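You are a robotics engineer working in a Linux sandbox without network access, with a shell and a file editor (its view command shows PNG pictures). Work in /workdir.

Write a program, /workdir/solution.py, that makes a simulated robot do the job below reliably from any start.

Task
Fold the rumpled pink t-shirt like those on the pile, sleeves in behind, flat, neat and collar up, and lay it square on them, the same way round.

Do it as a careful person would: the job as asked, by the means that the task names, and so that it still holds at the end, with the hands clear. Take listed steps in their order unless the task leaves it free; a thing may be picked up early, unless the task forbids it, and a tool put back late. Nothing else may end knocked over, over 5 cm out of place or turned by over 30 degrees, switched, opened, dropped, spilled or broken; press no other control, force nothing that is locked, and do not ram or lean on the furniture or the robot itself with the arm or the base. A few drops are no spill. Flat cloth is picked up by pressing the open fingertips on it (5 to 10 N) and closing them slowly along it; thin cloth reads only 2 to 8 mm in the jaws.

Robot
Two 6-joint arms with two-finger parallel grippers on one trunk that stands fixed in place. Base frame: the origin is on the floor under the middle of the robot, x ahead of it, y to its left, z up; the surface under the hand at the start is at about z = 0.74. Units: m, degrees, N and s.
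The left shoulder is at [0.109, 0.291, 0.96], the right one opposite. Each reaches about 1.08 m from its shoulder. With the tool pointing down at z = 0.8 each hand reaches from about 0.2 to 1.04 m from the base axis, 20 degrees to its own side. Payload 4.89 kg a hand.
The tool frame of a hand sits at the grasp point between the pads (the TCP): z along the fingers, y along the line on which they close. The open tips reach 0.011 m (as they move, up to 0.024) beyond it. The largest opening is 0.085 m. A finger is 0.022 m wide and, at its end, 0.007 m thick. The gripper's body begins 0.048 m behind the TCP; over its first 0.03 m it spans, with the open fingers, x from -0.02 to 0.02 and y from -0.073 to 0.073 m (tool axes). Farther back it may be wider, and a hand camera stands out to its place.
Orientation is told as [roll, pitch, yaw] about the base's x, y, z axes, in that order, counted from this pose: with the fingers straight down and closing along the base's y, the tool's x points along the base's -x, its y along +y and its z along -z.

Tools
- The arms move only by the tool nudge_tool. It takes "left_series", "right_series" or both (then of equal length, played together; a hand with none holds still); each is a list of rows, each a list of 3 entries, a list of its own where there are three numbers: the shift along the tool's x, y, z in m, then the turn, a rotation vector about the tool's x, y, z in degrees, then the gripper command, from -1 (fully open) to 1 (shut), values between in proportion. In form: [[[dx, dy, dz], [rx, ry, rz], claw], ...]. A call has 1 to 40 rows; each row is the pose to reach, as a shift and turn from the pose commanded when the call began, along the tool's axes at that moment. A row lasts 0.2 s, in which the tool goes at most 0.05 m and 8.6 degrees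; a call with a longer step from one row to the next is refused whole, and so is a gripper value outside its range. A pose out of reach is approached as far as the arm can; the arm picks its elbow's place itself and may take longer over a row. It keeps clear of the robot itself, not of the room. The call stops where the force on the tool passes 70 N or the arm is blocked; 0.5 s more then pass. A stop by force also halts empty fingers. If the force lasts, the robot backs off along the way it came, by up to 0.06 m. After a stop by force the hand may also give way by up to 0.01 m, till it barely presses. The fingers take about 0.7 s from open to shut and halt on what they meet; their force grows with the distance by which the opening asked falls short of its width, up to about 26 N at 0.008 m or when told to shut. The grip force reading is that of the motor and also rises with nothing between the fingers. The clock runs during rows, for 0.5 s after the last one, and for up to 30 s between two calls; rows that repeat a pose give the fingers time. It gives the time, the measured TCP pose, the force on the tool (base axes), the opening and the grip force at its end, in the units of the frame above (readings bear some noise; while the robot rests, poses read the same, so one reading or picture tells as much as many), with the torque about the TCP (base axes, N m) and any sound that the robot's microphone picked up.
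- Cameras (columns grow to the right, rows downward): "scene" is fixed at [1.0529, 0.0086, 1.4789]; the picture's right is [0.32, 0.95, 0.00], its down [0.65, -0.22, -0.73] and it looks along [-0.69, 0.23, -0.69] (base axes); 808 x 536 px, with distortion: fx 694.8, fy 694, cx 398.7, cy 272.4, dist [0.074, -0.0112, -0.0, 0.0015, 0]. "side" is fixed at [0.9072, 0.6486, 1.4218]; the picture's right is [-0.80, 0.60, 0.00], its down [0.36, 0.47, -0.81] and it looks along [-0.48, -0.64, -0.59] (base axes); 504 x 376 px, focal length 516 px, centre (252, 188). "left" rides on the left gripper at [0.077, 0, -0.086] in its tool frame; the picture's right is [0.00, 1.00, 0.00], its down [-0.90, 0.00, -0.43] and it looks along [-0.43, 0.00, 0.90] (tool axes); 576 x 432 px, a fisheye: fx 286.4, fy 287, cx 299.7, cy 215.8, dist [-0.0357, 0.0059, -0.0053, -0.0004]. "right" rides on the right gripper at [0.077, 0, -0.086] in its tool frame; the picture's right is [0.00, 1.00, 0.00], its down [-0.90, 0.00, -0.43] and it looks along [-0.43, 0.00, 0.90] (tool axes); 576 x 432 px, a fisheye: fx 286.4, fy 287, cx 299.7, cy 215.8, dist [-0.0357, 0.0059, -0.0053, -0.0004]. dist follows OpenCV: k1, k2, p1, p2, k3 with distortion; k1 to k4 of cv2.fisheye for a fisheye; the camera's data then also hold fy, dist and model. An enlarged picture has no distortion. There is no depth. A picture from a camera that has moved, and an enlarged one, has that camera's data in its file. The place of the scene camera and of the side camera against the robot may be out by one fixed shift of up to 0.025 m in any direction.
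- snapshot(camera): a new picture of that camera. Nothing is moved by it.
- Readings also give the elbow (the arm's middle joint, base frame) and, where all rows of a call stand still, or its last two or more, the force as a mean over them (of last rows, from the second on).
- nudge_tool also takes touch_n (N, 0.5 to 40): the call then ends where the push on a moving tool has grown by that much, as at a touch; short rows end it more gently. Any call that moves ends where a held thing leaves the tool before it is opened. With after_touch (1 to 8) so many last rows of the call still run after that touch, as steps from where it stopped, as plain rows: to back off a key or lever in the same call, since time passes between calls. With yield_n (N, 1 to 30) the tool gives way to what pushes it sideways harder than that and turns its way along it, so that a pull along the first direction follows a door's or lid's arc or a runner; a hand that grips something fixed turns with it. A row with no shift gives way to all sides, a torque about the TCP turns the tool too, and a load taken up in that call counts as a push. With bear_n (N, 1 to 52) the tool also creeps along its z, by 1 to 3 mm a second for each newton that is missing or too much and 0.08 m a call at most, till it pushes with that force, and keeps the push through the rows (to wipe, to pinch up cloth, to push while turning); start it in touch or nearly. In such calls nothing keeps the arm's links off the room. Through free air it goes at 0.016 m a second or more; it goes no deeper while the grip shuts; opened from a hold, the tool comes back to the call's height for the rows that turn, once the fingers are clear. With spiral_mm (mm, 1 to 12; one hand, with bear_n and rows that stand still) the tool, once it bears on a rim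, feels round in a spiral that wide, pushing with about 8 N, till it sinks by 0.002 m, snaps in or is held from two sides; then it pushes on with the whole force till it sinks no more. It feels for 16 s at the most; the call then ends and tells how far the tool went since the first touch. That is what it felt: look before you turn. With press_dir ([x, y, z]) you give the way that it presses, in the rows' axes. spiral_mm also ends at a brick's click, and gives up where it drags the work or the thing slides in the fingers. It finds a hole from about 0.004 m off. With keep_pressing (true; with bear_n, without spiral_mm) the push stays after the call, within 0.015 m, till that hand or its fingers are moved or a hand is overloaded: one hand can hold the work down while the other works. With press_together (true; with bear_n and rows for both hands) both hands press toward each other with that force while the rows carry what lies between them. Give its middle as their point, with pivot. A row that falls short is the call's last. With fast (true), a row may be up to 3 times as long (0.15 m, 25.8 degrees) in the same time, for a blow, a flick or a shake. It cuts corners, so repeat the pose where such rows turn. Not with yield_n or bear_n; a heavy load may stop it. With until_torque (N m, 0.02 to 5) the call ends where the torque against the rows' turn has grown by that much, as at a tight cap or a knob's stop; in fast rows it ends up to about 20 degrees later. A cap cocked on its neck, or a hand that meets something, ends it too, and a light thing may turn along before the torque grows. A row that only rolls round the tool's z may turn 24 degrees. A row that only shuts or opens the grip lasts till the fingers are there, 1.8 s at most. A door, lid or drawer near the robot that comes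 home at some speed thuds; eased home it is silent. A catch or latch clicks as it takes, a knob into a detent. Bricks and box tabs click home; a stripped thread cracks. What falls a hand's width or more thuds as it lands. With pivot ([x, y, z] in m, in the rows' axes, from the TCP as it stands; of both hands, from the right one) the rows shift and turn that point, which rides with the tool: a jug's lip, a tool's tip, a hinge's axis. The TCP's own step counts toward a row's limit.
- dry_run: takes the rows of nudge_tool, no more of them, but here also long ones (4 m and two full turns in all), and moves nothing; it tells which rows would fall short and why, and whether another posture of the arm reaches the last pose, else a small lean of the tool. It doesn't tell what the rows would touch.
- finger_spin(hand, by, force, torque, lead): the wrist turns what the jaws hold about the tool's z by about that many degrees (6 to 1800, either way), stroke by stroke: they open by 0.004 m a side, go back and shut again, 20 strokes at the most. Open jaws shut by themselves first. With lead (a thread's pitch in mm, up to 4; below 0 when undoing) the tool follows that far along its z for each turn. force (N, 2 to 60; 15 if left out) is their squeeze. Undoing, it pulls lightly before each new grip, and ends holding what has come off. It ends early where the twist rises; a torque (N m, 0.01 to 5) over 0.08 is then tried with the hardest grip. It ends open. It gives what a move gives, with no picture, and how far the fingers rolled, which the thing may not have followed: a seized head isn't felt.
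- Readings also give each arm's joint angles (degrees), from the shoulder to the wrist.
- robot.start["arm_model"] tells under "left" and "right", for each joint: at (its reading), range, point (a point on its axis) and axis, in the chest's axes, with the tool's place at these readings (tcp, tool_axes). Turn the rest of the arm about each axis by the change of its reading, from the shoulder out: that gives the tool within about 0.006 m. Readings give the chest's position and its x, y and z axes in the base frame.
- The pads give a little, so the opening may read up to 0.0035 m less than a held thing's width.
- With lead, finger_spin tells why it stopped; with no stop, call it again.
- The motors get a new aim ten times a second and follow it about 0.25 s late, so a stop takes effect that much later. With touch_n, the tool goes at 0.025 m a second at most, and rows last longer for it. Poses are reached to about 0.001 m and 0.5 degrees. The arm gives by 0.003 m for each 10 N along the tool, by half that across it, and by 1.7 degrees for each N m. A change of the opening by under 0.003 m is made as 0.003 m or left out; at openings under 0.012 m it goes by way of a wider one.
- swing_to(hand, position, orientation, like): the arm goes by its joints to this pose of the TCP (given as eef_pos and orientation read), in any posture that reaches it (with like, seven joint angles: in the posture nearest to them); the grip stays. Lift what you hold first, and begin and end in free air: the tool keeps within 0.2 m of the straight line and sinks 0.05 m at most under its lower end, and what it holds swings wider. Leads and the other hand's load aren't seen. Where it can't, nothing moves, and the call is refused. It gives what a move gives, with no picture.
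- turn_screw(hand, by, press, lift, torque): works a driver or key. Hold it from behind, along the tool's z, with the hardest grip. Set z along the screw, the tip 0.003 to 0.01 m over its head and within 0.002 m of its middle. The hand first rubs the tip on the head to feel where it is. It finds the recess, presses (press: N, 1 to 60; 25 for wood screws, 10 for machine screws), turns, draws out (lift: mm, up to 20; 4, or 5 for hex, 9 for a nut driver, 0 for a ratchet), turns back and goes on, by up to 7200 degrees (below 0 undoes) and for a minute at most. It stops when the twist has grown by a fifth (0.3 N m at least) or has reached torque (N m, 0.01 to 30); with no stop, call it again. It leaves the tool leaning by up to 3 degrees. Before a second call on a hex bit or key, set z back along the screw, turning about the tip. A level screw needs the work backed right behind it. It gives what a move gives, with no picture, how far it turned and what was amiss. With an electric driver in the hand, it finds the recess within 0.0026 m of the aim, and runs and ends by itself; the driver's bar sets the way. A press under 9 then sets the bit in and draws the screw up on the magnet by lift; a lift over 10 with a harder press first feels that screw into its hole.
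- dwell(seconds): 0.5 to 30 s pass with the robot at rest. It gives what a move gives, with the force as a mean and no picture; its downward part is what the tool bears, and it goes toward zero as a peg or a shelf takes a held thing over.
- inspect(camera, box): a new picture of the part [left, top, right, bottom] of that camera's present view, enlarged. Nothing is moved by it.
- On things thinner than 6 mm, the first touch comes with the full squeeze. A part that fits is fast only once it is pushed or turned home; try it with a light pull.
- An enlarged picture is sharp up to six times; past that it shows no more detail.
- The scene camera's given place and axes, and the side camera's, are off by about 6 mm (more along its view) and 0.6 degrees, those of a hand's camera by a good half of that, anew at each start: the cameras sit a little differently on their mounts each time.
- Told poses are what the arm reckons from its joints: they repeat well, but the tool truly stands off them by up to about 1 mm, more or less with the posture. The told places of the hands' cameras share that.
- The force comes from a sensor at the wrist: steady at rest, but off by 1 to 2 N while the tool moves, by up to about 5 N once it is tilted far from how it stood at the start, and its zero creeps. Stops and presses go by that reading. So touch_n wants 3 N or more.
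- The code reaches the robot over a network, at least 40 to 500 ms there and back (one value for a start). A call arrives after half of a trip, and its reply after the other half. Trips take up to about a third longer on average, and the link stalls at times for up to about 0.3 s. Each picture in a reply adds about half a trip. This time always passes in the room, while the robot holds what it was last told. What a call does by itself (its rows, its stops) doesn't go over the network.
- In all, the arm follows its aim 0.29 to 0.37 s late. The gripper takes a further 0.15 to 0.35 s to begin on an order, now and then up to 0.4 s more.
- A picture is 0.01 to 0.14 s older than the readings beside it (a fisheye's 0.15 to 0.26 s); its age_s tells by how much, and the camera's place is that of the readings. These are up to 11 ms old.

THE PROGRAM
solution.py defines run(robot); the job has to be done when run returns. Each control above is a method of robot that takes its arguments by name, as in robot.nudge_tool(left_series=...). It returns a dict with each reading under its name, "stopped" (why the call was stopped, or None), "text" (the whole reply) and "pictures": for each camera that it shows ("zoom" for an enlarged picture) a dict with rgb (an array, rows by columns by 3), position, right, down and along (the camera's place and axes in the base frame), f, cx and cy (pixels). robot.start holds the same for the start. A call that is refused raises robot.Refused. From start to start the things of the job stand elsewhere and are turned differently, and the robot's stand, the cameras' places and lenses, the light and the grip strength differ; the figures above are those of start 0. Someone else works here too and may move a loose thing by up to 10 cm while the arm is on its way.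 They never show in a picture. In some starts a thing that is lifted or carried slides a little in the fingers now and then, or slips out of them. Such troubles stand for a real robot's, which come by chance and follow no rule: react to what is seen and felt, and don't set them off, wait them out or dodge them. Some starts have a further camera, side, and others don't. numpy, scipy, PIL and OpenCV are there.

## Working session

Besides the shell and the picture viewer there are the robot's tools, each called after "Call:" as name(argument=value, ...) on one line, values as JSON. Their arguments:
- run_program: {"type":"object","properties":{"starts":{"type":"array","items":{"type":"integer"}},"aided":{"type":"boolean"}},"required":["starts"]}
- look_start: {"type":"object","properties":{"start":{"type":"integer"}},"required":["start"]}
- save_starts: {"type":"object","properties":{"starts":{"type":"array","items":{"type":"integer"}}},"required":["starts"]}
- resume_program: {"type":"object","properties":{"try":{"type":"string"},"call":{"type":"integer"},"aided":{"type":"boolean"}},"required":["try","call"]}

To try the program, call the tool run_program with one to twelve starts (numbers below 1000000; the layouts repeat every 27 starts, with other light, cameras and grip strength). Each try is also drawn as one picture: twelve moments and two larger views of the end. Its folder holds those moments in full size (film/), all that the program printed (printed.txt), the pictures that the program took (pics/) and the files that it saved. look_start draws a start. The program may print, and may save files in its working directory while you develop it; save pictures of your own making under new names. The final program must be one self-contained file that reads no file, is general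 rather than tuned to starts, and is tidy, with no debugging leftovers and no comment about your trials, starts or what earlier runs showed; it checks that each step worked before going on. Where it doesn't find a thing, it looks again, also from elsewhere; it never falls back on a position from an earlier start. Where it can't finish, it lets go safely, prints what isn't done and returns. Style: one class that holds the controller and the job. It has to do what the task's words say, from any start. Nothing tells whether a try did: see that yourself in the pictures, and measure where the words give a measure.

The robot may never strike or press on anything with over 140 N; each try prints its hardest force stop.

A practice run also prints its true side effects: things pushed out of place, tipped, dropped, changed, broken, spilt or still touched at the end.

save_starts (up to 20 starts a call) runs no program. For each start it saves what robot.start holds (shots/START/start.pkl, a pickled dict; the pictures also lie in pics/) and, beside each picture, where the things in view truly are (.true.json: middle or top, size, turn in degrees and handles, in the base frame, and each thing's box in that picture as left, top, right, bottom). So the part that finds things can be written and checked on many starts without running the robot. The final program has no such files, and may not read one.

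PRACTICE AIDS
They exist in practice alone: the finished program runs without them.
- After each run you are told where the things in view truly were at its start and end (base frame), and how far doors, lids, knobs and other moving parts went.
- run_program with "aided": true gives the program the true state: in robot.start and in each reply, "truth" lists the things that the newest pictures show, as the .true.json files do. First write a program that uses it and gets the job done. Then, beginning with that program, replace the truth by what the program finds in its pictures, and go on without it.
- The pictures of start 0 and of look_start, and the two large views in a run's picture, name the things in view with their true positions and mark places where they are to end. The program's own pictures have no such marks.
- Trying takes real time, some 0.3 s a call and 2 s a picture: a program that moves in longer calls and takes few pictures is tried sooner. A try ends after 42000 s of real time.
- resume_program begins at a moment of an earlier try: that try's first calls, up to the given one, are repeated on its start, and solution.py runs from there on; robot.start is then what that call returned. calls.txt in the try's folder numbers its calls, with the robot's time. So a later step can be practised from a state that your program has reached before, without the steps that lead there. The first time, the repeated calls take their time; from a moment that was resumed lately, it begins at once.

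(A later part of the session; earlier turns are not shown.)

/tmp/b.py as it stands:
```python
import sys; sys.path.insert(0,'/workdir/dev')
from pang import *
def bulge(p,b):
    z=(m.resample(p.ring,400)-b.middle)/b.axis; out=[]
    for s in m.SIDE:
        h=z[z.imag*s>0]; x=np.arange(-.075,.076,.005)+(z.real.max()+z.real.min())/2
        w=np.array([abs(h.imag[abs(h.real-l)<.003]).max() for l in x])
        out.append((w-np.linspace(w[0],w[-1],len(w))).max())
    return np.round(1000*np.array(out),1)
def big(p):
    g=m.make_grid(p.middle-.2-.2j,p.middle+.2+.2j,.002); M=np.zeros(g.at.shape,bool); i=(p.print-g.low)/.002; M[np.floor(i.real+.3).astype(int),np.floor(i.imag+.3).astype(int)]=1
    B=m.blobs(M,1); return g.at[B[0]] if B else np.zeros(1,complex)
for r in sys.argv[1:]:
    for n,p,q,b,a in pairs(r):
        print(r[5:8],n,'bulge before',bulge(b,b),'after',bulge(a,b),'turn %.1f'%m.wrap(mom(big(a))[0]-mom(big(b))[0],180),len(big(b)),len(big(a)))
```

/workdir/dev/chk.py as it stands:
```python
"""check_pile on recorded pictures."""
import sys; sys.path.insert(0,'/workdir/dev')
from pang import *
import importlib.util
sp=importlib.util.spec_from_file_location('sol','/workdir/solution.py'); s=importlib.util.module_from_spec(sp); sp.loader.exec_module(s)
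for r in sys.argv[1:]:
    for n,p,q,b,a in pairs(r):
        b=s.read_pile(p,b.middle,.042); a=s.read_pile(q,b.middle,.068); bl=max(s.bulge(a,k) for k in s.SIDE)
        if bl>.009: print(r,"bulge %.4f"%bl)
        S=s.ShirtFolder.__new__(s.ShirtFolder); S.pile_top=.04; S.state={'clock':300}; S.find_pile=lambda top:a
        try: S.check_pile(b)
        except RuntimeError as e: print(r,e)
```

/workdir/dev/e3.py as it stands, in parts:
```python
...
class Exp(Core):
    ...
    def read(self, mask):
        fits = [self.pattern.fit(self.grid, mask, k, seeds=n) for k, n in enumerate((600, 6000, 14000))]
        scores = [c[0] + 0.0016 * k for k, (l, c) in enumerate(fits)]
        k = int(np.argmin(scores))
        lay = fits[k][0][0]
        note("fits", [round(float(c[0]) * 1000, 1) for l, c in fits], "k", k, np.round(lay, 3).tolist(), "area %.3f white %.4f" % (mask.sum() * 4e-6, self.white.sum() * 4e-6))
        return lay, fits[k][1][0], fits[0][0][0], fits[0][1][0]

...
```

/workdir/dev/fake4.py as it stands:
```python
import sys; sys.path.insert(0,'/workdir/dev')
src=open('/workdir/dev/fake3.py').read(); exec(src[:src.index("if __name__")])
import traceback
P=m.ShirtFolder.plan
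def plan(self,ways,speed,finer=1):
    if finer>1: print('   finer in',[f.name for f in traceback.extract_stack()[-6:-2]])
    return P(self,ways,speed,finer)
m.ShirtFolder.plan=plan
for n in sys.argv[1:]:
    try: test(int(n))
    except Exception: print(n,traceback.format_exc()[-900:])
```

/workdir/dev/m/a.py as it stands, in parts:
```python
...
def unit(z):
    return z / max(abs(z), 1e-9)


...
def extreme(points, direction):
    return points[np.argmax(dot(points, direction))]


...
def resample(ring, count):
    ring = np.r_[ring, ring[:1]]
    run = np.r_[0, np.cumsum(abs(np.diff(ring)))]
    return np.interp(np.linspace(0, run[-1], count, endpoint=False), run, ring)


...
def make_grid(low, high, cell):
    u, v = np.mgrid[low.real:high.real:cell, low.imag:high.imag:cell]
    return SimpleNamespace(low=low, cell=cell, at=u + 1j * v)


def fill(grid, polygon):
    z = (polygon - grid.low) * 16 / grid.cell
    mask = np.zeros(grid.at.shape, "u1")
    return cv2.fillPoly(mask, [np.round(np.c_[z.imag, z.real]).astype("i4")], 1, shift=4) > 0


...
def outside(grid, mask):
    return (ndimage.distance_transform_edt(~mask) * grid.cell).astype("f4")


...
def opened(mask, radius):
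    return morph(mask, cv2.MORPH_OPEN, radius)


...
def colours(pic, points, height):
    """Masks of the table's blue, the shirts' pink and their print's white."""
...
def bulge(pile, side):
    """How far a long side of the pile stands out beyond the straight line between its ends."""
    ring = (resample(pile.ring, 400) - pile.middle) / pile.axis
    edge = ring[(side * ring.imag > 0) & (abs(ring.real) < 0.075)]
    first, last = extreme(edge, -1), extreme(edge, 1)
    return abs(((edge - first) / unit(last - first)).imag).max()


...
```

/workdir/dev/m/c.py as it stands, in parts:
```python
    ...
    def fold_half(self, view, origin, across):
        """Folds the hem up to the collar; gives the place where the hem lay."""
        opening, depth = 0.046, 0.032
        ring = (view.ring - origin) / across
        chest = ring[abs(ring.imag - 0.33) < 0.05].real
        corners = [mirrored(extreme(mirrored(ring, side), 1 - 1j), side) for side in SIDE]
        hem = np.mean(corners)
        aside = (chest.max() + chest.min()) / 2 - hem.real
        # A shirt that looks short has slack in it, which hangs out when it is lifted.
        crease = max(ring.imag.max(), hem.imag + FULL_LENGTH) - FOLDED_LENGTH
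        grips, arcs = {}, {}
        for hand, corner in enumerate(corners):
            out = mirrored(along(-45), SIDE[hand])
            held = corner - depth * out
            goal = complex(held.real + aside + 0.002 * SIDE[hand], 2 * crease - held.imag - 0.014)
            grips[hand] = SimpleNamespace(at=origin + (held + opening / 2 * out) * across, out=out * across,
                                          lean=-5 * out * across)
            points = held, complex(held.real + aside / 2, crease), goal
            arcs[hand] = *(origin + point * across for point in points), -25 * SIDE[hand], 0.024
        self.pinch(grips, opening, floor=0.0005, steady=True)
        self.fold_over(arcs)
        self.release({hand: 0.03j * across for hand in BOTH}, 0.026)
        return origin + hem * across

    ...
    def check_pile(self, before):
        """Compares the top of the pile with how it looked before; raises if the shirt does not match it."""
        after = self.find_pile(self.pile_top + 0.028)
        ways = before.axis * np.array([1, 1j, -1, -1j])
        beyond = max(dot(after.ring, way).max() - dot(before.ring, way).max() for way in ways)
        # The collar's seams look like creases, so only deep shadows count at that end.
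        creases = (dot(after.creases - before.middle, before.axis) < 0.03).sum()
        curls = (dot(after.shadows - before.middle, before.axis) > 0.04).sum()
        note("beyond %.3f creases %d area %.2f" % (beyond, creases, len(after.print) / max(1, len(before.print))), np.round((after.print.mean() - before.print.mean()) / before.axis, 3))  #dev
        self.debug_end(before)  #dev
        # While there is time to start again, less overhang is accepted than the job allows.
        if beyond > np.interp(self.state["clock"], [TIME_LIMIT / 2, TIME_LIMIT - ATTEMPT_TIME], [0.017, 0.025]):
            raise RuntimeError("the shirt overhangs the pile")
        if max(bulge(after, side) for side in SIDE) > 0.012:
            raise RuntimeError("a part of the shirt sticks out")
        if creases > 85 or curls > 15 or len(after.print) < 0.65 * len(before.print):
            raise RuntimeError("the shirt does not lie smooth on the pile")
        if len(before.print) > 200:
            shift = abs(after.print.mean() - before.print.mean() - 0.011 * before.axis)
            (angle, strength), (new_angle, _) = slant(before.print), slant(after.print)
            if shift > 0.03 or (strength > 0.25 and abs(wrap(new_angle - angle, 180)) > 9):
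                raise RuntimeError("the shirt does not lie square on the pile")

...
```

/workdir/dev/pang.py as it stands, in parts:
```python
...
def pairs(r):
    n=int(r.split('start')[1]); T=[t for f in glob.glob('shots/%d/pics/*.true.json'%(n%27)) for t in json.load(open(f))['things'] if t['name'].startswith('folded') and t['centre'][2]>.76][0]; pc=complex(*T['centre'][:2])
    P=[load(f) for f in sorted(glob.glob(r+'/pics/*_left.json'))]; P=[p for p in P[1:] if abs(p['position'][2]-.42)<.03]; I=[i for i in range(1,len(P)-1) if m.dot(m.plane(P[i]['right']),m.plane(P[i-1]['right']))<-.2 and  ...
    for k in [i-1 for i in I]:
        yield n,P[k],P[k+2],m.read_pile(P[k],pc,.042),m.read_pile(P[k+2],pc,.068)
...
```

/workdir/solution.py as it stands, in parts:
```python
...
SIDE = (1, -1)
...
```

View /workdir/pics/a.png

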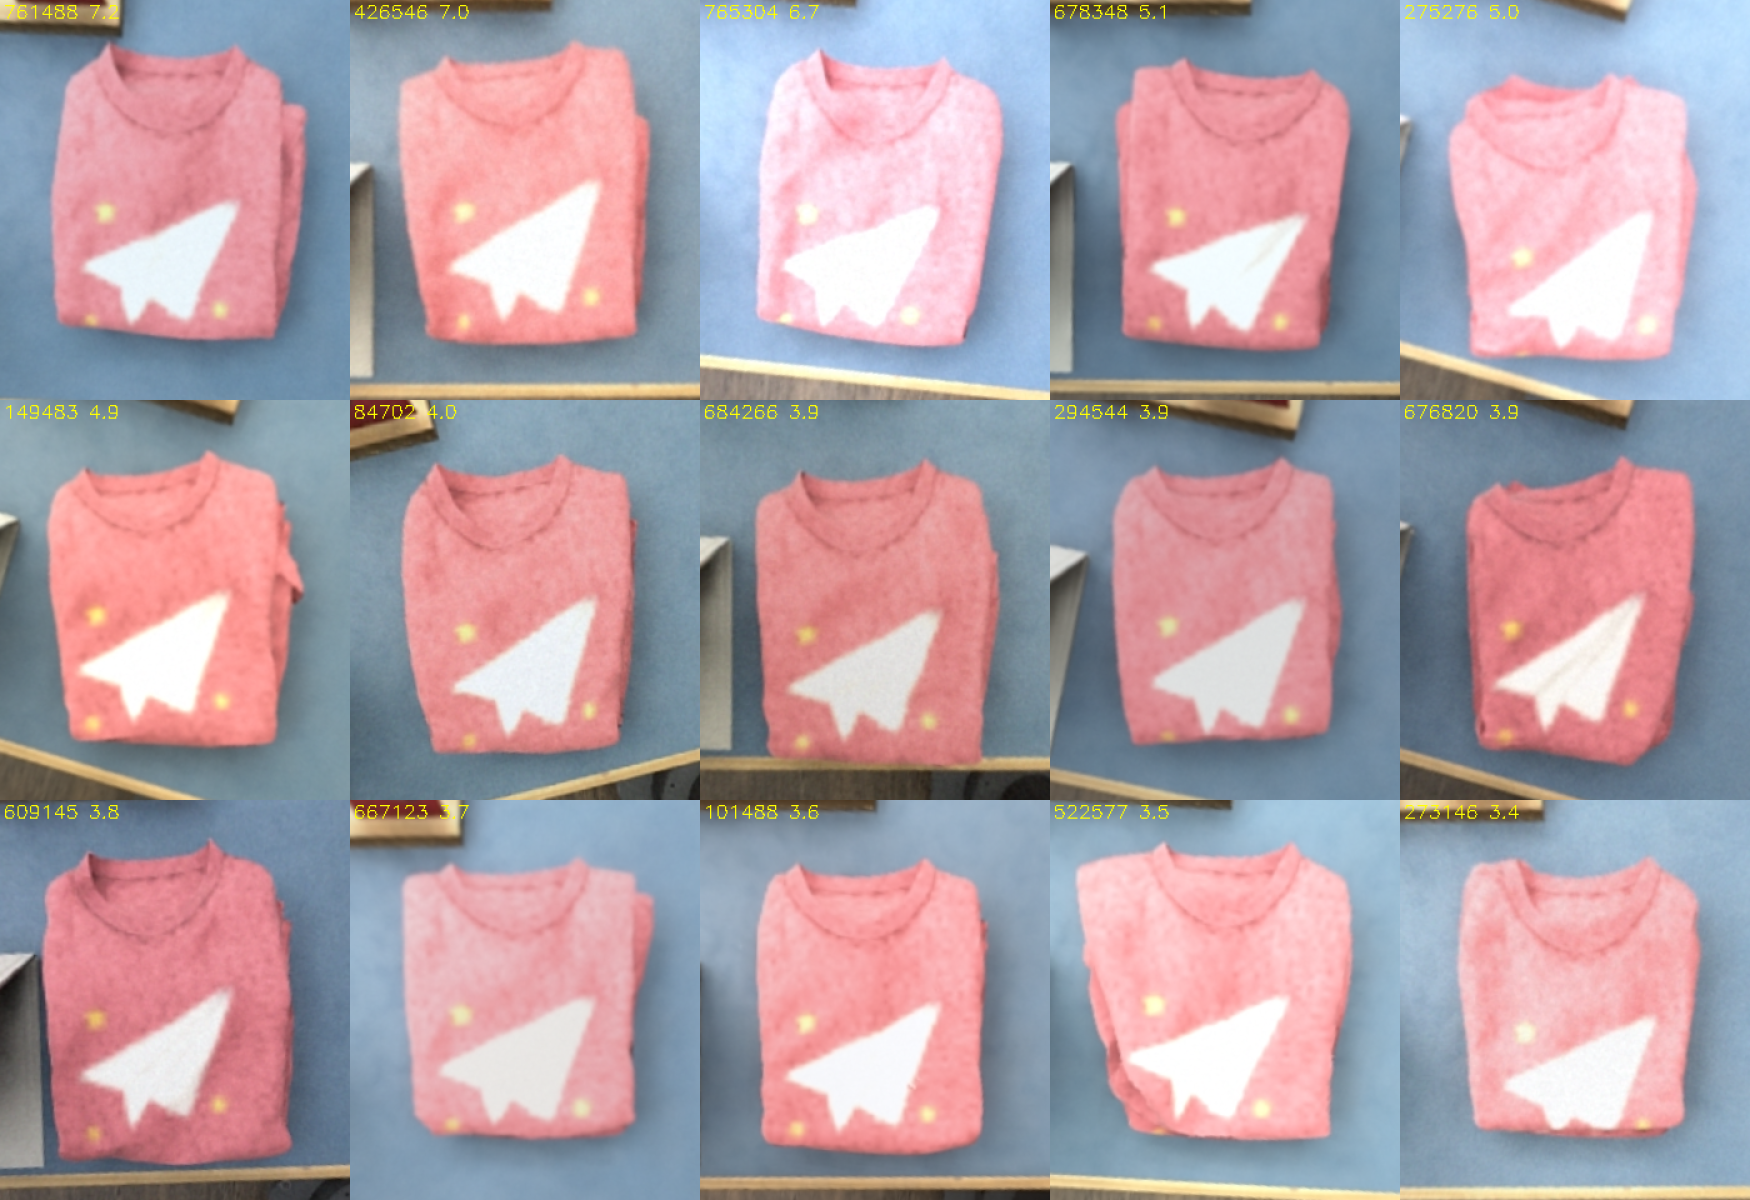

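```bash
cd /workdir && python3 - <<'E'
s=open('dev/m/c.py').read()
def rep(old,new):
    global s
    assert s.count(old)==1,old
    s=s.replace(old,new)
rep('''        aside = (chest.max() + chest.min()) / 2 - hem.real
''','''        # The hem goes a little to the left, as it slides to the right under the chest when the shirt is turned over.
        aside = (chest.max() + chest.min()) / 2 - hem.real + 0.003
''')
rep('''for side in SIDE) > 0.012:''','''for side in SIDE) > 0.009:''')
rep('''if shift > 0.03 or''','''if shift > 0.025 or''')
open('dev/m/c.py','w').write(s)
E
./mk.sh final && diff dev/final_029.py solution.py; awk 'length>120' solution.py | wc -l; python3 dev/chk.py runs/019_* runs/020_* runs/022_* runs/028_* runs/029_* 2>&1; OMP_NUM_THREADS=1 python3 dev/fake4.py 0 14; cp solution.py dev/final_030.py; python3 - <<'E'
import glob,random,collections
used=set(range(29))|{54}|{int(r.split('start')[1]) for r in glob.glob('/workdir/runs/*_start*')}
c=collections.Counter(int(r.split('start')[1])%27 for r in glob.glob('/workdir/runs/0[12][0-9]_start*') if r.split('/')[-1][:3] in('028','029'))
random.seed(30)
rest=sorted((l for l in range(27) if l not in(7,11,14)),key=lambda l:(c[l],random.random()))[:9]
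L=[7,11,14]+rest; random.shuffle(L); out=[]
for l in L:
    while True:
        n=random.randrange(1000,37000)*27+l
        if n not in used and n<1000000: out.append(n); break
print(L,out)
E
```

```text
1124c1124,1125
<         aside = (chest.max() + chest.min()) / 2 - hem.real
---
>         # The hem goes a little to the left, as it slides to the right under the chest when the shirt is turned over.
>         aside = (chest.max() + chest.min()) / 2 - hem.real + 0.003
1260c1261
<         if max(bulge(after, side) for side in SIDE) > 0.012:
---
>         if max(bulge(after, side) for side in SIDE) > 0.009:
1267c1268
<             if shift > 0.03 or (strength > 0.25 and abs(wrap(new_angle - angle, 180)) > 9):
---
>             if shift > 0.025 or (strength > 0.25 and abs(wrap(new_angle - angle, 180)) > 9):
0
runs/019_start236181 the shirt overhangs the pile
runs/019_start522577 the shirt overhangs the pile
runs/019_start684729 the shirt overhangs the pile
runs/020_start159721 the shirt overhangs the pile
runs/020_start206607 the shirt does not lie smooth on the pile
runs/022_start353028 the shirt does not lie square on the pile
runs/022_start638613 the shirt overhangs the pile
runs/028_start149483 bulge 0.0155
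runs/028_start149483 a part of the shirt sticks out
runs/028_start84702 the shirt does not lie square on the pile
runs/029_start676820 the shirt overhangs the pile
runs/029_start729997 the shirt does not lie smooth on the pile
The shirt lies folded on the pile.
0 clock 215 cpu 10
The shirt lies folded on the pile.
14 clock 218 cpu 13
[14, 2, 25, 17, 7, 18, 6, 16, 11, 10, 5, 24] [573089, 578585, 472984, 924119, 169162, 271800, 457359, 583702, 236720, 77851, 751982, 921993]
```

```bash
cd /workdir && cat > /tmp/b2.py <<'E'
import sys; sys.path.insert(0,'/workdir/dev')
from pang import *
def bulge(pile,axis,side,lo,hi):
    ring = (m.resample(pile.ring, 400) - pile.middle) / axis
    edge = ring[(side * ring.imag > 0) & (ring.real>lo)&(ring.real < hi)]
    first, last = m.extreme(edge, -1), m.extreme(edge, 1)
    return abs(((edge - first) / m.unit(last - first)).imag).max()
def notch(pic,guess,top,a):
    grid = m.make_grid(guess - 0.28 - 0.28j, guess + 0.28 + 0.28j, 0.002)
    blue,pink,white=m.colours(pic, grid.at, top - 0.014)
    inside=m.fill(grid,a.ring); depth=m.outside(grid,~inside)
    z=(grid.at-a.middle)/a.axis
    return depth[m.opened(blue,1)&(abs(z.imag)>.07)].max(initial=0)
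R=[]
for r in sys.argv[1:]:
    for n,p,q,b,a in pairs(r):
        R.append([n]+[1000*max(bulge(a,a.axis,s,*rg) for s in m.SIDE) for rg in((-.075,.075),(-.075,.085),(-.085,.09))]+[1000*notch(q,b.middle,.068,a)])
R=np.array(R)
for k in range(1,5): print(k,[(int(t[0]),round(float(t[k]),1)) for t in R[np.argsort(-R[:,k])[:10]]],'median %.1f'%np.median(R[:,k]),'761488: %.1f'%R[R[:,0]==761488][0,k])
E
python3 /tmp/b2.py runs/018_* runs/019_* runs/020_* runs/022_* runs/028_* runs/029_*
```

```text
1 [(149483, 15.1), (275276, 10.9), (746727, 10.4), (684266, 8.1), (475834, 7.9), (323448, 7.4), (395402, 7.1), (917826, 6.9), (294544, 6.9), (765304, 6.8)] median 4.8 761488: 6.3
2 [(149483, 17.3), (353028, 14.1), (323448, 14.0), (475834, 12.8), (275276, 12.4), (746727, 12.4), (761488, 12.3), (68794, 9.7), (84702, 9.7), (684266, 9.6)] median 6.6 761488: 12.3
3 [(353028, 23.4), (149483, 19.6), (323448, 17.1), (729997, 16.8), (761488, 15.6), (475834, 15.6), (746727, 15.1), (275276, 13.8), (84702, 12.6), (84702, 12.6)] median 8.4 761488: 15.6
4 [(667123, 6.0), (353028, 5.7), (761488, 5.7), (609145, 4.0), (912441, 4.0), (522577, 4.0), (510344, 4.0), (275276, 4.0), (206607, 4.0), (149483, 4.0)] median 2.0 761488: 5.7
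```

```bash
cd /workdir && python3 - <<'E'
def rep(old,new):
    global s
    assert s.count(old)==1,old
    s=s.replace(old,new)
s=open('dev/m/c.py').read()
rep('''as it slides to the right under the chest when the shirt is turned over.''','''as it tends to end up to the right of the chest.''')
rep('''for side in SIDE) > 0.009:
            raise RuntimeError("a part of the shirt sticks out")''','''for side in SIDE) > 0.011:
            raise RuntimeError("a side of the shirt is not straight")''')
open('dev/m/c.py','w').write(s)
s=open('dev/m/a.py').read()
rep('''(abs(ring.real) < 0.075)]''','''(ring.real > -0.075) & (ring.real < 0.085)]''')
open('dev/m/a.py','w').write(s)
E
./mk.sh final && diff dev/final_029.py solution.py; awk 'length>120' solution.py | wc -l; sed -i 's/if bl>.009/if bl>.0105/' dev/chk.py; python3 dev/chk.py runs/019_* runs/020_* runs/022_* runs/028_* runs/029_* 2>&1; OMP_NUM_THREADS=1 python3 dev/fake4.py 0 14; cp solution.py dev/final_030.py
```

```text
297c297
<     edge = ring[(side * ring.imag > 0) & (abs(ring.real) < 0.075)]
---
>     edge = ring[(side * ring.imag > 0) & (ring.real > -0.075) & (ring.real < 0.085)]
1124c1124,1125
<         aside = (chest.max() + chest.min()) / 2 - hem.real
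---
>         # The hem goes a little to the left, as it tends to end up to the right of the chest.
>         aside = (chest.max() + chest.min()) / 2 - hem.real + 0.003
1260,1261c1261,1262
<         if max(bulge(after, side) for side in SIDE) > 0.012:
<             raise RuntimeError("a part of the shirt sticks out")
---
>         if max(bulge(after, side) for side in SIDE) > 0.011:
>             raise RuntimeError("a side of the shirt is not straight")
1267c1268
<             if shift > 0.03 or (strength > 0.25 and abs(wrap(new_angle - angle, 180)) > 9):
---
>             if shift > 0.025 or (strength > 0.25 and abs(wrap(new_angle - angle, 180)) > 9):
0
runs/019_start236181 the shirt overhangs the pile
runs/019_start475834 bulge 0.0128
runs/019_start475834 a side of the shirt is not straight
runs/019_start522577 the shirt overhangs the pile
runs/019_start684729 the shirt overhangs the pile
runs/020_start159721 the shirt overhangs the pile
runs/020_start206607 the shirt does not lie smooth on the pile
runs/022_start353028 the shirt does not lie square on the pile
runs/022_start638613 the shirt overhangs the pile
runs/028_start149483 bulge 0.0175
runs/028_start149483 a side of the shirt is not straight
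runs/028_start323448 bulge 0.0140
runs/028_start323448 a side of the shirt is not straight
runs/028_start84702 the shirt does not lie square on the pile
runs/029_start676820 the shirt overhangs the pile
runs/029_start729997 the shirt does not lie smooth on the pile
runs/029_start761488 bulge 0.0134
runs/029_start761488 a side of the shirt is not straight
The shirt lies folded on the pile.
0 clock 215 cpu 10
The shirt lies folded on the pile.
14 clock 218 cpu 13
```

Call:
run_program(starts=[573089,578585,472984,924119,169162,271800,457359,583702,236720,77851,751982,921993], aided=false)

```text
start 573089: the program ran to its end; ended at 252 s after 116 calls; force stops 0; side effects: none; picture: runs/030_start573089/film.png
truly, at the start (base frame, m): pink t-shirt middle [0.797, 0.055, 0.77], its own corners (two of the hem, then the upper outer ends) [[0.761, 0.053, 0.741], [0.748, 0.11, 0.742], [0.744, 0.069, 0.763], [0.829, 0.068, 0.741]], the middle of its top edge [0.805, 0.126, 0.743], 21% lying open; folded pink t-shirt middle [0.758, 0.369, 0.771], turned -91.0 degrees; folded pink t-shirt middle [0.757, 0.359, 0.75], turned -94.0 degrees; star pane middle [0.947, 0.447, 0.798], turned 90.0 degrees
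truly, at the end (base frame, m): pink t-shirt middle [0.76, 0.365, 0.795], its own corners (two of the hem, then the upper outer ends) [[0.86, 0.397, 0.789], [0.859, 0.31, 0.791], [0.787, 0.399, 0.796], [0.779, 0.329, 0.79]], the middle of its top edge [0.867, 0.37, 0.797], 27% lying open; folded pink t-shirt middle [0.758, 0.369, 0.771], turned -91.0 degrees; folded pink t-shirt middle [0.757, 0.359, 0.75], turned -94.0 degrees; star pane middle [0.947, 0.447, 0.798], turned 90.0 degrees; moon pane middle [1.033, 0.447, 0.798], turned 90.0 degrees; house pane middle [0.947, 0.563, 0.798], turned 90.0 degrees; pane rack middle [0.99, 0.505, 0.751], turned 90.0 degrees; tree pane middle [1.033, 0.563, 0.798], turned 90.0 degrees
The shirt lies folded on the pile.

start 578585: the program ran to its end; ended at 575 s after 266 calls; force stops 0; side effects: none; picture: runs/030_start578585/film.png
truly, at the start (base frame, m): pink t-shirt middle [0.709, -0.049, 0.77], its own corners (two of the hem, then the upper outer ends) [[0.673, -0.044, 0.741], [0.673, 0.015, 0.742], [0.66, -0.025, 0.763], [0.743, -0.044, 0.741]], the middle of its top edge [0.731, 0.019, 0.743], 21% lying open; folded pink t-shirt middle [0.725, 0.391, 0.771], turned -94.0 degrees; folded pink t-shirt middle [0.723, 0.379, 0.75], turned -97.0 degrees; star pane middle [0.897, 0.397, 0.798], turned 90.0 degrees; house pane middle [0.897, 0.513, 0.798], turned 90.0 degrees; moon pane middle [0.983, 0.397, 0.798], turned 90.0 degrees; pane rack middle [0.94, 0.455, 0.751], turned 90.0 degrees; tree pane middle [0.983, 0.513, 0.798], turned 90.0 degrees
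truly, at the end (base frame, m): pink t-shirt middle [0.723, 0.39, 0.795], its own corners (two of the hem, then the upper outer ends) [[0.816, 0.421, 0.783], [0.822, 0.333, 0.788], [0.765, 0.436, 0.802], [0.758, 0.339, 0.798]], the middle of its top edge [0.827, 0.384, 0.787], 26% lying open; folded pink t-shirt middle [0.725, 0.391, 0.771], turned -94.0 degrees; star pane middle [0.897, 0.397, 0.798], turned 90.0 degrees; folded pink t-shirt middle [0.723, 0.379, 0.75], turned -97.0 degrees; house pane middle [0.897, 0.513, 0.798], turned 90.0 degrees; moon pane middle [0.983, 0.397, 0.798], turned 90.0 degrees; pane rack middle [0.94, 0.455, 0.751], turned 90.0 degrees; tree pane middle [0.983, 0.513, 0.798], turned 90.0 degrees; leaflet middle [0.646, 0.72, 0.873], turned 90.0 degrees
Starting again, as a side of the shirt is not straight
The shirt lies folded on the pile.

start 472984: the program ran to its end; ended at 275 s after 116 calls; force stops 0; side effects: none; picture: runs/030_start472984/film.png
truly, at the start (base frame, m): pink t-shirt middle [0.463, -0.017, 0.77], its own corners (two of the hem, then the upper outer ends) [[0.43, 0.0, 0.741], [0.448, 0.056, 0.742], [0.424, 0.022, 0.763], [0.496, -0.022, 0.741]], the middle of its top edge [0.505, 0.041, 0.743], 21% lying open; star pane middle [0.647, 0.397, 0.798], turned 90.0 degrees; folded pink t-shirt middle [0.435, 0.382, 0.771], turned -91.0 degrees; moon pane middle [0.733, 0.397, 0.798], turned 90.0 degrees; folded pink t-shirt middle [0.433, 0.371, 0.75], turned -94.0 degrees; house pane middle [0.647, 0.513, 0.798], turned 90.0 degrees; pane rack middle [0.69, 0.455, 0.751], turned 90.0 degrees; tree pane middle [0.733, 0.513, 0.798], turned 90.0 degrees
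truly, at the end (base frame, m): pink t-shirt middle [0.421, 0.384, 0.794], its own corners (two of the hem, then the upper outer ends) [[0.505, 0.426, 0.785], [0.5, 0.345, 0.787], [0.442, 0.428, 0.795], [0.444, 0.342, 0.794]], the middle of its top edge [0.544, 0.398, 0.783], 27% lying open; folded pink t-shirt middle [0.435, 0.382, 0.771], turned -91.0 degrees; folded pink t-shirt middle [0.433, 0.371, 0.75], turned -94.0 degrees; star pane middle [0.647, 0.397, 0.798], turned 90.0 degrees; house pane middle [0.647, 0.513, 0.798], turned 90.0 degrees; moon pane middle [0.733, 0.397, 0.798], turned 90.0 degrees; pane rack middle [0.69, 0.455, 0.751], turned 90.0 degrees; tree pane middle [0.733, 0.513, 0.798], turned 90.0 degrees; leaflet middle [0.396, 0.72, 0.873], turned 90.0 degrees
The shirt lies folded on the pile.

start 924119: the program ran to its end; ended at 244 s after 116 calls; force stops 0; side effects: none; picture: runs/030_start924119/film.png
truly, at the start (base frame, m): pink t-shirt middle [0.634, -0.103, 0.77], its own corners (two of the hem, then the upper outer ends) [[0.597, -0.106, 0.741], [0.582, -0.05, 0.742], [0.58, -0.091, 0.763], [0.665, -0.089, 0.741]], the middle of its top edge [0.639, -0.031, 0.743], 21% lying open; folded pink t-shirt middle [0.657, 0.19, 0.771], turned -96.0 degrees; folded pink t-shirt middle [0.655, 0.177, 0.75], turned -99.0 degrees; star pane middle [0.847, 0.297, 0.798], turned 90.0 degrees; house pane middle [0.847, 0.413, 0.798], turned 90.0 degrees; moon pane middle [0.933, 0.297, 0.798], turned 90.0 degrees; pane rack middle [0.89, 0.355, 0.751], turned 90.0 degrees
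truly, at the end (base frame, m): pink t-shirt middle [0.648, 0.189, 0.796], its own corners (two of the hem, then the upper outer ends) [[0.757, 0.225, 0.788], [0.734, 0.158, 0.787], [0.678, 0.182, 0.793], [0.64, 0.167, 0.79]], the middle of its top edge [0.759, 0.189, 0.79], 26% lying open; folded pink t-shirt middle [0.657, 0.19, 0.771], turned -96.0 degrees; folded pink t-shirt middle [0.655, 0.177, 0.75], turned -99.0 degrees; star pane middle [0.847, 0.297, 0.798], turned 90.0 degrees; moon pane middle [0.933, 0.297, 0.798], turned 90.0 degrees; house pane middle [0.847, 0.413, 0.798], turned 90.0 degrees; pane rack middle [0.89, 0.355, 0.751], turned 90.0 degrees
The shirt lies folded on the pile.

start 169162: the program ran to its end; ended at 278 s after 134 calls; force stops 0; side effects: none; picture: runs/030_start169162/film.png
truly, at the start (base frame, m): pink t-shirt middle [0.676, 0.039, 0.77], its own corners (two of the hem, then the upper outer ends) [[0.649, 0.063, 0.741], [0.681, 0.113, 0.742], [0.649, 0.086, 0.763], [0.707, 0.025, 0.741]], the middle of its top edge [0.732, 0.084, 0.743], 21% lying open; folded pink t-shirt middle [0.628, 0.336, 0.771], turned -88.0 degrees; star pane middle [0.797, 0.447, 0.798], turned 90.0 degrees; folded pink t-shirt middle [0.627, 0.328, 0.75], turned -91.0 degrees; house pane middle [0.797, 0.563, 0.798], turned 90.0 degrees; moon pane middle [0.883, 0.447, 0.798], turned 90.0 degrees; pane rack middle [0.84, 0.505, 0.751], turned 90.0 degrees; tree pane middle [0.883, 0.563, 0.798], turned 90.0 degrees; leaflet middle [0.546, 0.77, 0.873], turned 90.0 degrees
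truly, at the end (base frame, m): pink t-shirt middle [0.624, 0.336, 0.796], its own corners (two of the hem, then the upper outer ends) [[0.715, 0.369, 0.783], [0.676, 0.315, 0.784], [0.656, 0.358, 0.8], [0.66, 0.29, 0.8]], the middle of its top edge [0.746, 0.334, 0.778], 28% lying open; folded pink t-shirt middle [0.628, 0.336, 0.771], turned -88.0 degrees; folded pink t-shirt middle [0.627, 0.328, 0.75], turned -91.0 degrees; star pane middle [0.797, 0.447, 0.798], turned 90.0 degrees; moon pane middle [0.883, 0.447, 0.798], turned 90.0 degrees; house pane middle [0.797, 0.563, 0.798], turned 90.0 degrees; pane rack middle [0.84, 0.505, 0.751], turned 90.0 degrees; tree pane middle [0.883, 0.563, 0.798], turned 90.0 degrees
The shirt lies folded on the pile.

start 271800: the program ran to its end; ended at 564 s after 249 calls; force stops 0; side effects: none; picture: runs/030_start271800/film.png
truly, at the start (base frame, m): pink t-shirt middle [0.466, -0.105, 0.77], its own corners (two of the hem, then the upper outer ends) [[0.433, -0.089, 0.741], [0.449, -0.033, 0.742], [0.427, -0.067, 0.763], [0.5, -0.108, 0.741]], the middle of its top edge [0.507, -0.045, 0.743], 21% lying open; star pane middle [0.597, 0.247, 0.798], turned 90.0 degrees; moon pane middle [0.683, 0.247, 0.798], turned 90.0 degrees; folded pink t-shirt middle [0.425, 0.221, 0.771], turned -84.0 degrees; folded pink t-shirt middle [0.427, 0.216, 0.75], turned -87.0 degrees; pane rack middle [0.64, 0.305, 0.751], turned 90.0 degrees; house pane middle [0.597, 0.363, 0.798], turned 90.0 degrees; tree pane middle [0.683, 0.363, 0.798], turned 90.0 degrees
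truly, at the end (base frame, m): pink t-shirt middle [0.406, 0.221, 0.795], its own corners (two of the hem, then the upper outer ends) [[0.493, 0.277, 0.803], [0.484, 0.208, 0.79], [0.435, 0.194, 0.797], [0.424, 0.183, 0.792]], the middle of its top edge [0.515, 0.257, 0.788], 26% lying open; folded pink t-shirt middle [0.425, 0.221, 0.771], turned -84.0 degrees; folded pink t-shirt middle [0.427, 0.216, 0.75], turned -87.0 degrees; star pane middle [0.597, 0.247, 0.798], turned 90.0 degrees; house pane middle [0.597, 0.363, 0.798], turned 90.0 degrees; moon pane middle [0.683, 0.247, 0.798], turned 90.0 degrees; pane rack middle [0.64, 0.305, 0.751], turned 90.0 degrees; tree pane middle [0.683, 0.363, 0.798], turned 90.0 degrees
Starting again, as the shirt does not lie square on the pile
The shirt lies folded on the pile.

start 457359: the program ran to its end; ended at 242 s after 116 calls; force stops 0; side effects: none; picture: runs/030_start457359/film.png
truly, at the start (base frame, m): pink t-shirt middle [0.663, -0.023, 0.77], its own corners (two of the hem, then the upper outer ends) [[0.628, -0.01, 0.741], [0.64, 0.047, 0.742], [0.62, 0.011, 0.763], [0.697, -0.024, 0.741]], the middle of its top edge [0.698, 0.039, 0.743], 21% lying open; folded pink t-shirt middle [0.624, 0.359, 0.771], turned -81.0 degrees; folded pink t-shirt middle [0.626, 0.356, 0.75], turned -83.0 degrees; star pane middle [0.797, 0.397, 0.798], turned 90.0 degrees; house pane middle [0.797, 0.513, 0.798], turned 90.0 degrees; moon pane middle [0.883, 0.397, 0.798], turned 90.0 degrees
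truly, at the end (base frame, m): pink t-shirt middle [0.622, 0.353, 0.795], its own corners (two of the hem, then the upper outer ends) [[0.687, 0.402, 0.794], [0.718, 0.317, 0.789], [0.647, 0.376, 0.799], [0.647, 0.386, 0.787]], the middle of its top edge [0.741, 0.363, 0.782], 28% lying open; folded pink t-shirt middle [0.624, 0.359, 0.771], turned -81.0 degrees; folded pink t-shirt middle [0.626, 0.356, 0.75], turned -83.0 degrees; star pane middle [0.797, 0.397, 0.798], turned 90.0 degrees; house pane middle [0.797, 0.513, 0.798], turned 90.0 degrees; moon pane middle [0.883, 0.397, 0.798], turned 90.0 degrees; pane rack middle [0.84, 0.455, 0.751], turned 90.0 degrees; tree pane middle [0.883, 0.513, 0.798], turned 90.0 degrees
The shirt lies folded on the pile.

start 583702: the program ran to its end; ended at 260 s after 116 calls; force stops 0; side effects: none; picture: runs/030_start583702/film.png
truly, at the start (base frame, m): pink t-shirt middle [0.638, 0.015, 0.77], its own corners (two of the hem, then the upper outer ends) [[0.632, 0.051, 0.741], [0.687, 0.072, 0.742], [0.645, 0.07, 0.763], [0.655, -0.014, 0.741]], the middle of its top edge [0.71, 0.017, 0.743], 21% lying open; folded pink t-shirt middle [0.817, 0.256, 0.771], turned -130.0 degrees; folded pink t-shirt middle [0.815, 0.251, 0.75], turned -132.0 degrees
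truly, at the end (base frame, m): pink t-shirt middle [0.816, 0.255, 0.795], its own corners (two of the hem, then the upper outer ends) [[0.903, 0.225, 0.788], [0.86, 0.181, 0.787], [0.845, 0.238, 0.796], [0.824, 0.256, 0.786]], the middle of its top edge [0.907, 0.183, 0.782], 28% lying open; folded pink t-shirt middle [0.817, 0.256, 0.771], turned -130.0 degrees; folded pink t-shirt middle [0.815, 0.251, 0.75], turned -132.0 degrees; star pane middle [1.021, 0.177, 0.798], turned 45.0 degrees; house pane middle [1.103, 0.259, 0.798], turned 45.0 degrees; moon pane middle [1.082, 0.116, 0.798], turned 45.0 degrees; pane rack middle [1.092, 0.188, 0.751], turned 45.0 degrees; tree pane middle [1.164, 0.198, 0.798], turned 45.0 degrees
The shirt lies folded on the pile.

start 236720: the program ran to its end; ended at 306 s after 134 calls; force stops 0; side effects: none; picture: runs/030_start236720/film.png
truly, at the start (base frame, m): pink t-shirt middle [0.425, -0.154, 0.77], its own corners (two of the hem, then the upper outer ends) [[0.398, -0.129, 0.741], [0.43, -0.08, 0.742], [0.398, -0.106, 0.763], [0.456, -0.168, 0.741]], the middle of its top edge [0.481, -0.11, 0.743], 21% lying open; star pane middle [0.597, 0.247, 0.798], turned 90.0 degrees; moon pane middle [0.683, 0.247, 0.798], turned 90.0 degrees; folded pink t-shirt middle [0.405, 0.195, 0.771], turned -75.0 degrees; folded pink t-shirt middle [0.407, 0.193, 0.75], turned -77.0 degrees; pane rack middle [0.64, 0.305, 0.751], turned 90.0 degrees; house pane middle [0.597, 0.363, 0.798], turned 90.0 degrees; tree pane middle [0.683, 0.363, 0.798], turned 90.0 degrees
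truly, at the end (base frame, m): pink t-shirt middle [0.401, 0.189, 0.796], its own corners (two of the hem, then the upper outer ends) [[0.484, 0.238, 0.791], [0.485, 0.164, 0.783], [0.423, 0.208, 0.805], [0.422, 0.184, 0.797]], the middle of its top edge [0.511, 0.212, 0.783], 27% lying open; folded pink t-shirt middle [0.405, 0.195, 0.771], turned -75.0 degrees; folded pink t-shirt middle [0.407, 0.193, 0.75], turned -77.0 degrees; star pane middle [0.597, 0.247, 0.798], turned 90.0 degrees; house pane middle [0.597, 0.363, 0.798], turned 90.0 degrees; moon pane middle [0.683, 0.247, 0.798], turned 90.0 degrees; pane rack middle [0.64, 0.305, 0.751], turned 90.0 degrees; tree pane middle [0.683, 0.363, 0.798], turned 90.0 degrees
The shirt lies folded on the pile.

start 77851: the program ran to its end; ended at 276 s after 115 calls; force stops 0; side effects: none; picture: runs/030_start77851/film.png
truly, at the start (base frame, m): pink t-shirt middle [0.751, 0.152, 0.77], its own corners (two of the hem, then the upper outer ends) [[0.715, 0.159, 0.741], [0.716, 0.218, 0.742], [0.702, 0.178, 0.763], [0.784, 0.157, 0.741]], the middle of its top edge [0.775, 0.22, 0.743], 21% lying open; folded pink t-shirt middle [0.728, 0.432, 0.771], turned -89.0 degrees; folded pink t-shirt middle [0.727, 0.424, 0.75], turned -92.0 degrees; star pane middle [0.897, 0.547, 0.798], turned 90.0 degrees; house pane middle [0.897, 0.663, 0.798], turned 90.0 degrees; moon pane middle [0.983, 0.547, 0.798], turned 90.0 degrees; pane rack middle [0.94, 0.605, 0.751], turned 90.0 degrees; tree pane middle [0.983, 0.663, 0.798], turned 90.0 degrees
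truly, at the end (base frame, m): pink t-shirt middle [0.723, 0.431, 0.795], its own corners (two of the hem, then the upper outer ends) [[0.827, 0.461, 0.796], [0.833, 0.401, 0.789], [0.75, 0.369, 0.792], [0.738, 0.474, 0.791]], the middle of its top edge [0.827, 0.425, 0.789], 26% lying open; folded pink t-shirt middle [0.728, 0.432, 0.771], turned -89.0 degrees; folded pink t-shirt middle [0.727, 0.424, 0.75], turned -92.0 degrees; star pane middle [0.897, 0.547, 0.798], turned 90.0 degrees; moon pane middle [0.983, 0.547, 0.798], turned 90.0 degrees; house pane middle [0.897, 0.663, 0.798], turned 90.0 degrees; pane rack middle [0.94, 0.605, 0.751], turned 90.0 degrees; tree pane middle [0.983, 0.663, 0.798], turned 90.0 degrees
The shirt lies folded on the pile.

start 751982: the program ran to its end; ended at 294 s after 134 calls; force stops 0; side effects: none; picture: runs/030_start751982/film.png
truly, at the start (base frame, m): pink t-shirt middle [0.425, -0.061, 0.77], its own corners (two of the hem, then the upper outer ends) [[0.392, -0.044, 0.741], [0.41, 0.012, 0.742], [0.386, -0.023, 0.763], [0.459, -0.066, 0.741]], the middle of its top edge [0.467, -0.003, 0.743], 21% lying open; moon pane middle [0.683, 0.347, 0.798], turned 90.0 degrees; star pane middle [0.597, 0.347, 0.798], turned 90.0 degrees; pane rack middle [0.64, 0.405, 0.751], turned 90.0 degrees; tree pane middle [0.683, 0.463, 0.798], turned 90.0 degrees; house pane middle [0.597, 0.463, 0.798], turned 90.0 degrees; folded pink t-shirt middle [0.381, 0.323, 0.771], turned -89.0 degrees; folded pink t-shirt middle [0.38, 0.314, 0.75], turned -92.0 degrees
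truly, at the end (base frame, m): pink t-shirt middle [0.361, 0.322, 0.795], its own corners (two of the hem, then the upper outer ends) [[0.458, 0.354, 0.788], [0.438, 0.293, 0.791], [0.403, 0.355, 0.795], [0.387, 0.279, 0.796]], the middle of its top edge [0.482, 0.327, 0.783], 28% lying open; folded pink t-shirt middle [0.379, 0.324, 0.771], turned -90.0 degrees; folded pink t-shirt middle [0.377, 0.315, 0.75], turned -93.0 degrees; star pane middle [0.597, 0.347, 0.798], turned 90.0 degrees; house pane middle [0.597, 0.463, 0.798], turned 90.0 degrees; moon pane middle [0.683, 0.347, 0.798], turned 90.0 degrees; pane rack middle [0.64, 0.405, 0.751], turned 90.0 degrees; tree pane middle [0.683, 0.463, 0.798], turned 90.0 degrees
The shirt lies folded on the pile.

start 921993: the program ran to its end; ended at 307 s after 135 calls; force stops 0; side effects: none; picture: runs/030_start921993/film.png
truly, at the start (base frame, m): pink t-shirt middle [0.651, 0.125, 0.77], its own corners (two of the hem, then the upper outer ends) [[0.624, 0.149, 0.741], [0.656, 0.199, 0.742], [0.624, 0.172, 0.763], [0.682, 0.111, 0.741]], the middle of its top edge [0.707, 0.17, 0.743], 21% lying open; folded pink t-shirt middle [0.596, 0.478, 0.771], turned -82.0 degrees; folded pink t-shirt middle [0.598, 0.475, 0.75], turned -85.0 degrees
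truly, at the end (base frame, m): pink t-shirt middle [0.582, 0.486, 0.796], its own corners (two of the hem, then the upper outer ends) [[0.664, 0.503, 0.787], [0.646, 0.501, 0.784], [0.619, 0.541, 0.799], [0.61, 0.48, 0.793]], the middle of its top edge [0.704, 0.494, 0.783], 25% lying open; folded pink t-shirt middle [0.596, 0.478, 0.771], turned -82.0 degrees; folded pink t-shirt middle [0.598, 0.475, 0.75], turned -85.0 degrees; star pane middle [0.797, 0.547, 0.798], turned 90.0 degrees; house pane middle [0.797, 0.663, 0.798], turned 90.0 degrees; moon pane middle [0.883, 0.547, 0.798], turned 90.0 degrees; pane rack middle [0.84, 0.605, 0.751], turned 90.0 degrees; tree pane middle [0.883, 0.663, 0.798], turned 90.0 degrees
The shirt lies folded on the pile.
```

```bash
cd /workdir && cmp solution.py dev/final_030.py && python3 dev/fin3.py runs/030_* && python3 /tmp/b.py runs/030_* 2>/dev/null
```

```text
169162 beyond far/left/near/right [10, -8, 4, 6] print shift (20+5j)
236720 beyond far/left/near/right [3, -7, -3, 10] print shift (12-10j)
271800 beyond far/left/near/right [1, -8, 16, 6] print shift (-3-2j)
271800 beyond far/left/near/right [-2, 8, 7, -3] print shift (-1-1j)
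457359 beyond far/left/near/right [13, -5, 0, 14] print shift (12-8j)
472984 beyond far/left/near/right [6, 6, 4, -4] print shift (7+7j)
573089 beyond far/left/near/right [14, 8, -4, 8] print shift (4+1j)
578585 beyond far/left/near/right [5, 0, -4, 7] print shift -7j
578585 beyond far/left/near/right [4, 2, -6, 2] print shift (2-3j)
583702 beyond far/left/near/right [9, -4, -2, 8] print shift (19-5j)
751982 beyond far/left/near/right [4, -4, 12, 4] print shift (9+14j)
77851 beyond far/left/near/right [4, -2, -4, -2] print shift (2-8j)
921993 beyond far/left/near/right [5, 1, 10, -1] print shift (14-7j)
924119 beyond far/left/near/right [-1, 0, 0, 7] print shift (-1-7j)
030 169162 bulge before [2.  1.5] after [3.8 3.6] turn -0.8 1454 1252
030 236720 bulge before [1.5 2.1] after [2.6 6.4] turn -3.0 1143 1102
030 271800 bulge before [1.5 1.8] after [1.2 5.4] turn -17.3 1248 1124
030 271800 bulge before [1.6 1.8] after [4.2 2.7] turn 8.8 1249 1147
030 457359 bulge before [1.2 1.8] after [4.9 4.8] turn -2.6 1320 1317
030 472984 bulge before [2.  2.2] after [3.8 2.8] turn 4.8 1186 1140
030 573089 bulge before [1.6 2.9] after [4.4 3.8] turn -0.2 1297 1234
030 578585 bulge before [1.8 2.9] after [5.6 9.2] turn -0.1 1466 1581
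030 578585 bulge before [0.9 2.3] after [1.  2.3] turn -2.6 1617 1548
030 583702 bulge before [1.1 2. ] after [3.5 3.9] turn 1.2 1358 1280
030 751982 bulge before [1.5 2.9] after [3.6 4.2] turn -3.5 1197 1136
030 77851 bulge before [2.1 2.5] after [3.1 1.4] turn -0.8 1436 1348
030 921993 bulge before [1.4 2.2] after [0.1 3.3] turn 0.6 1336 1291
030 924119 bulge before [1.7 2.9] after [4.1 1.5] turn 4.2 1291 1122
```

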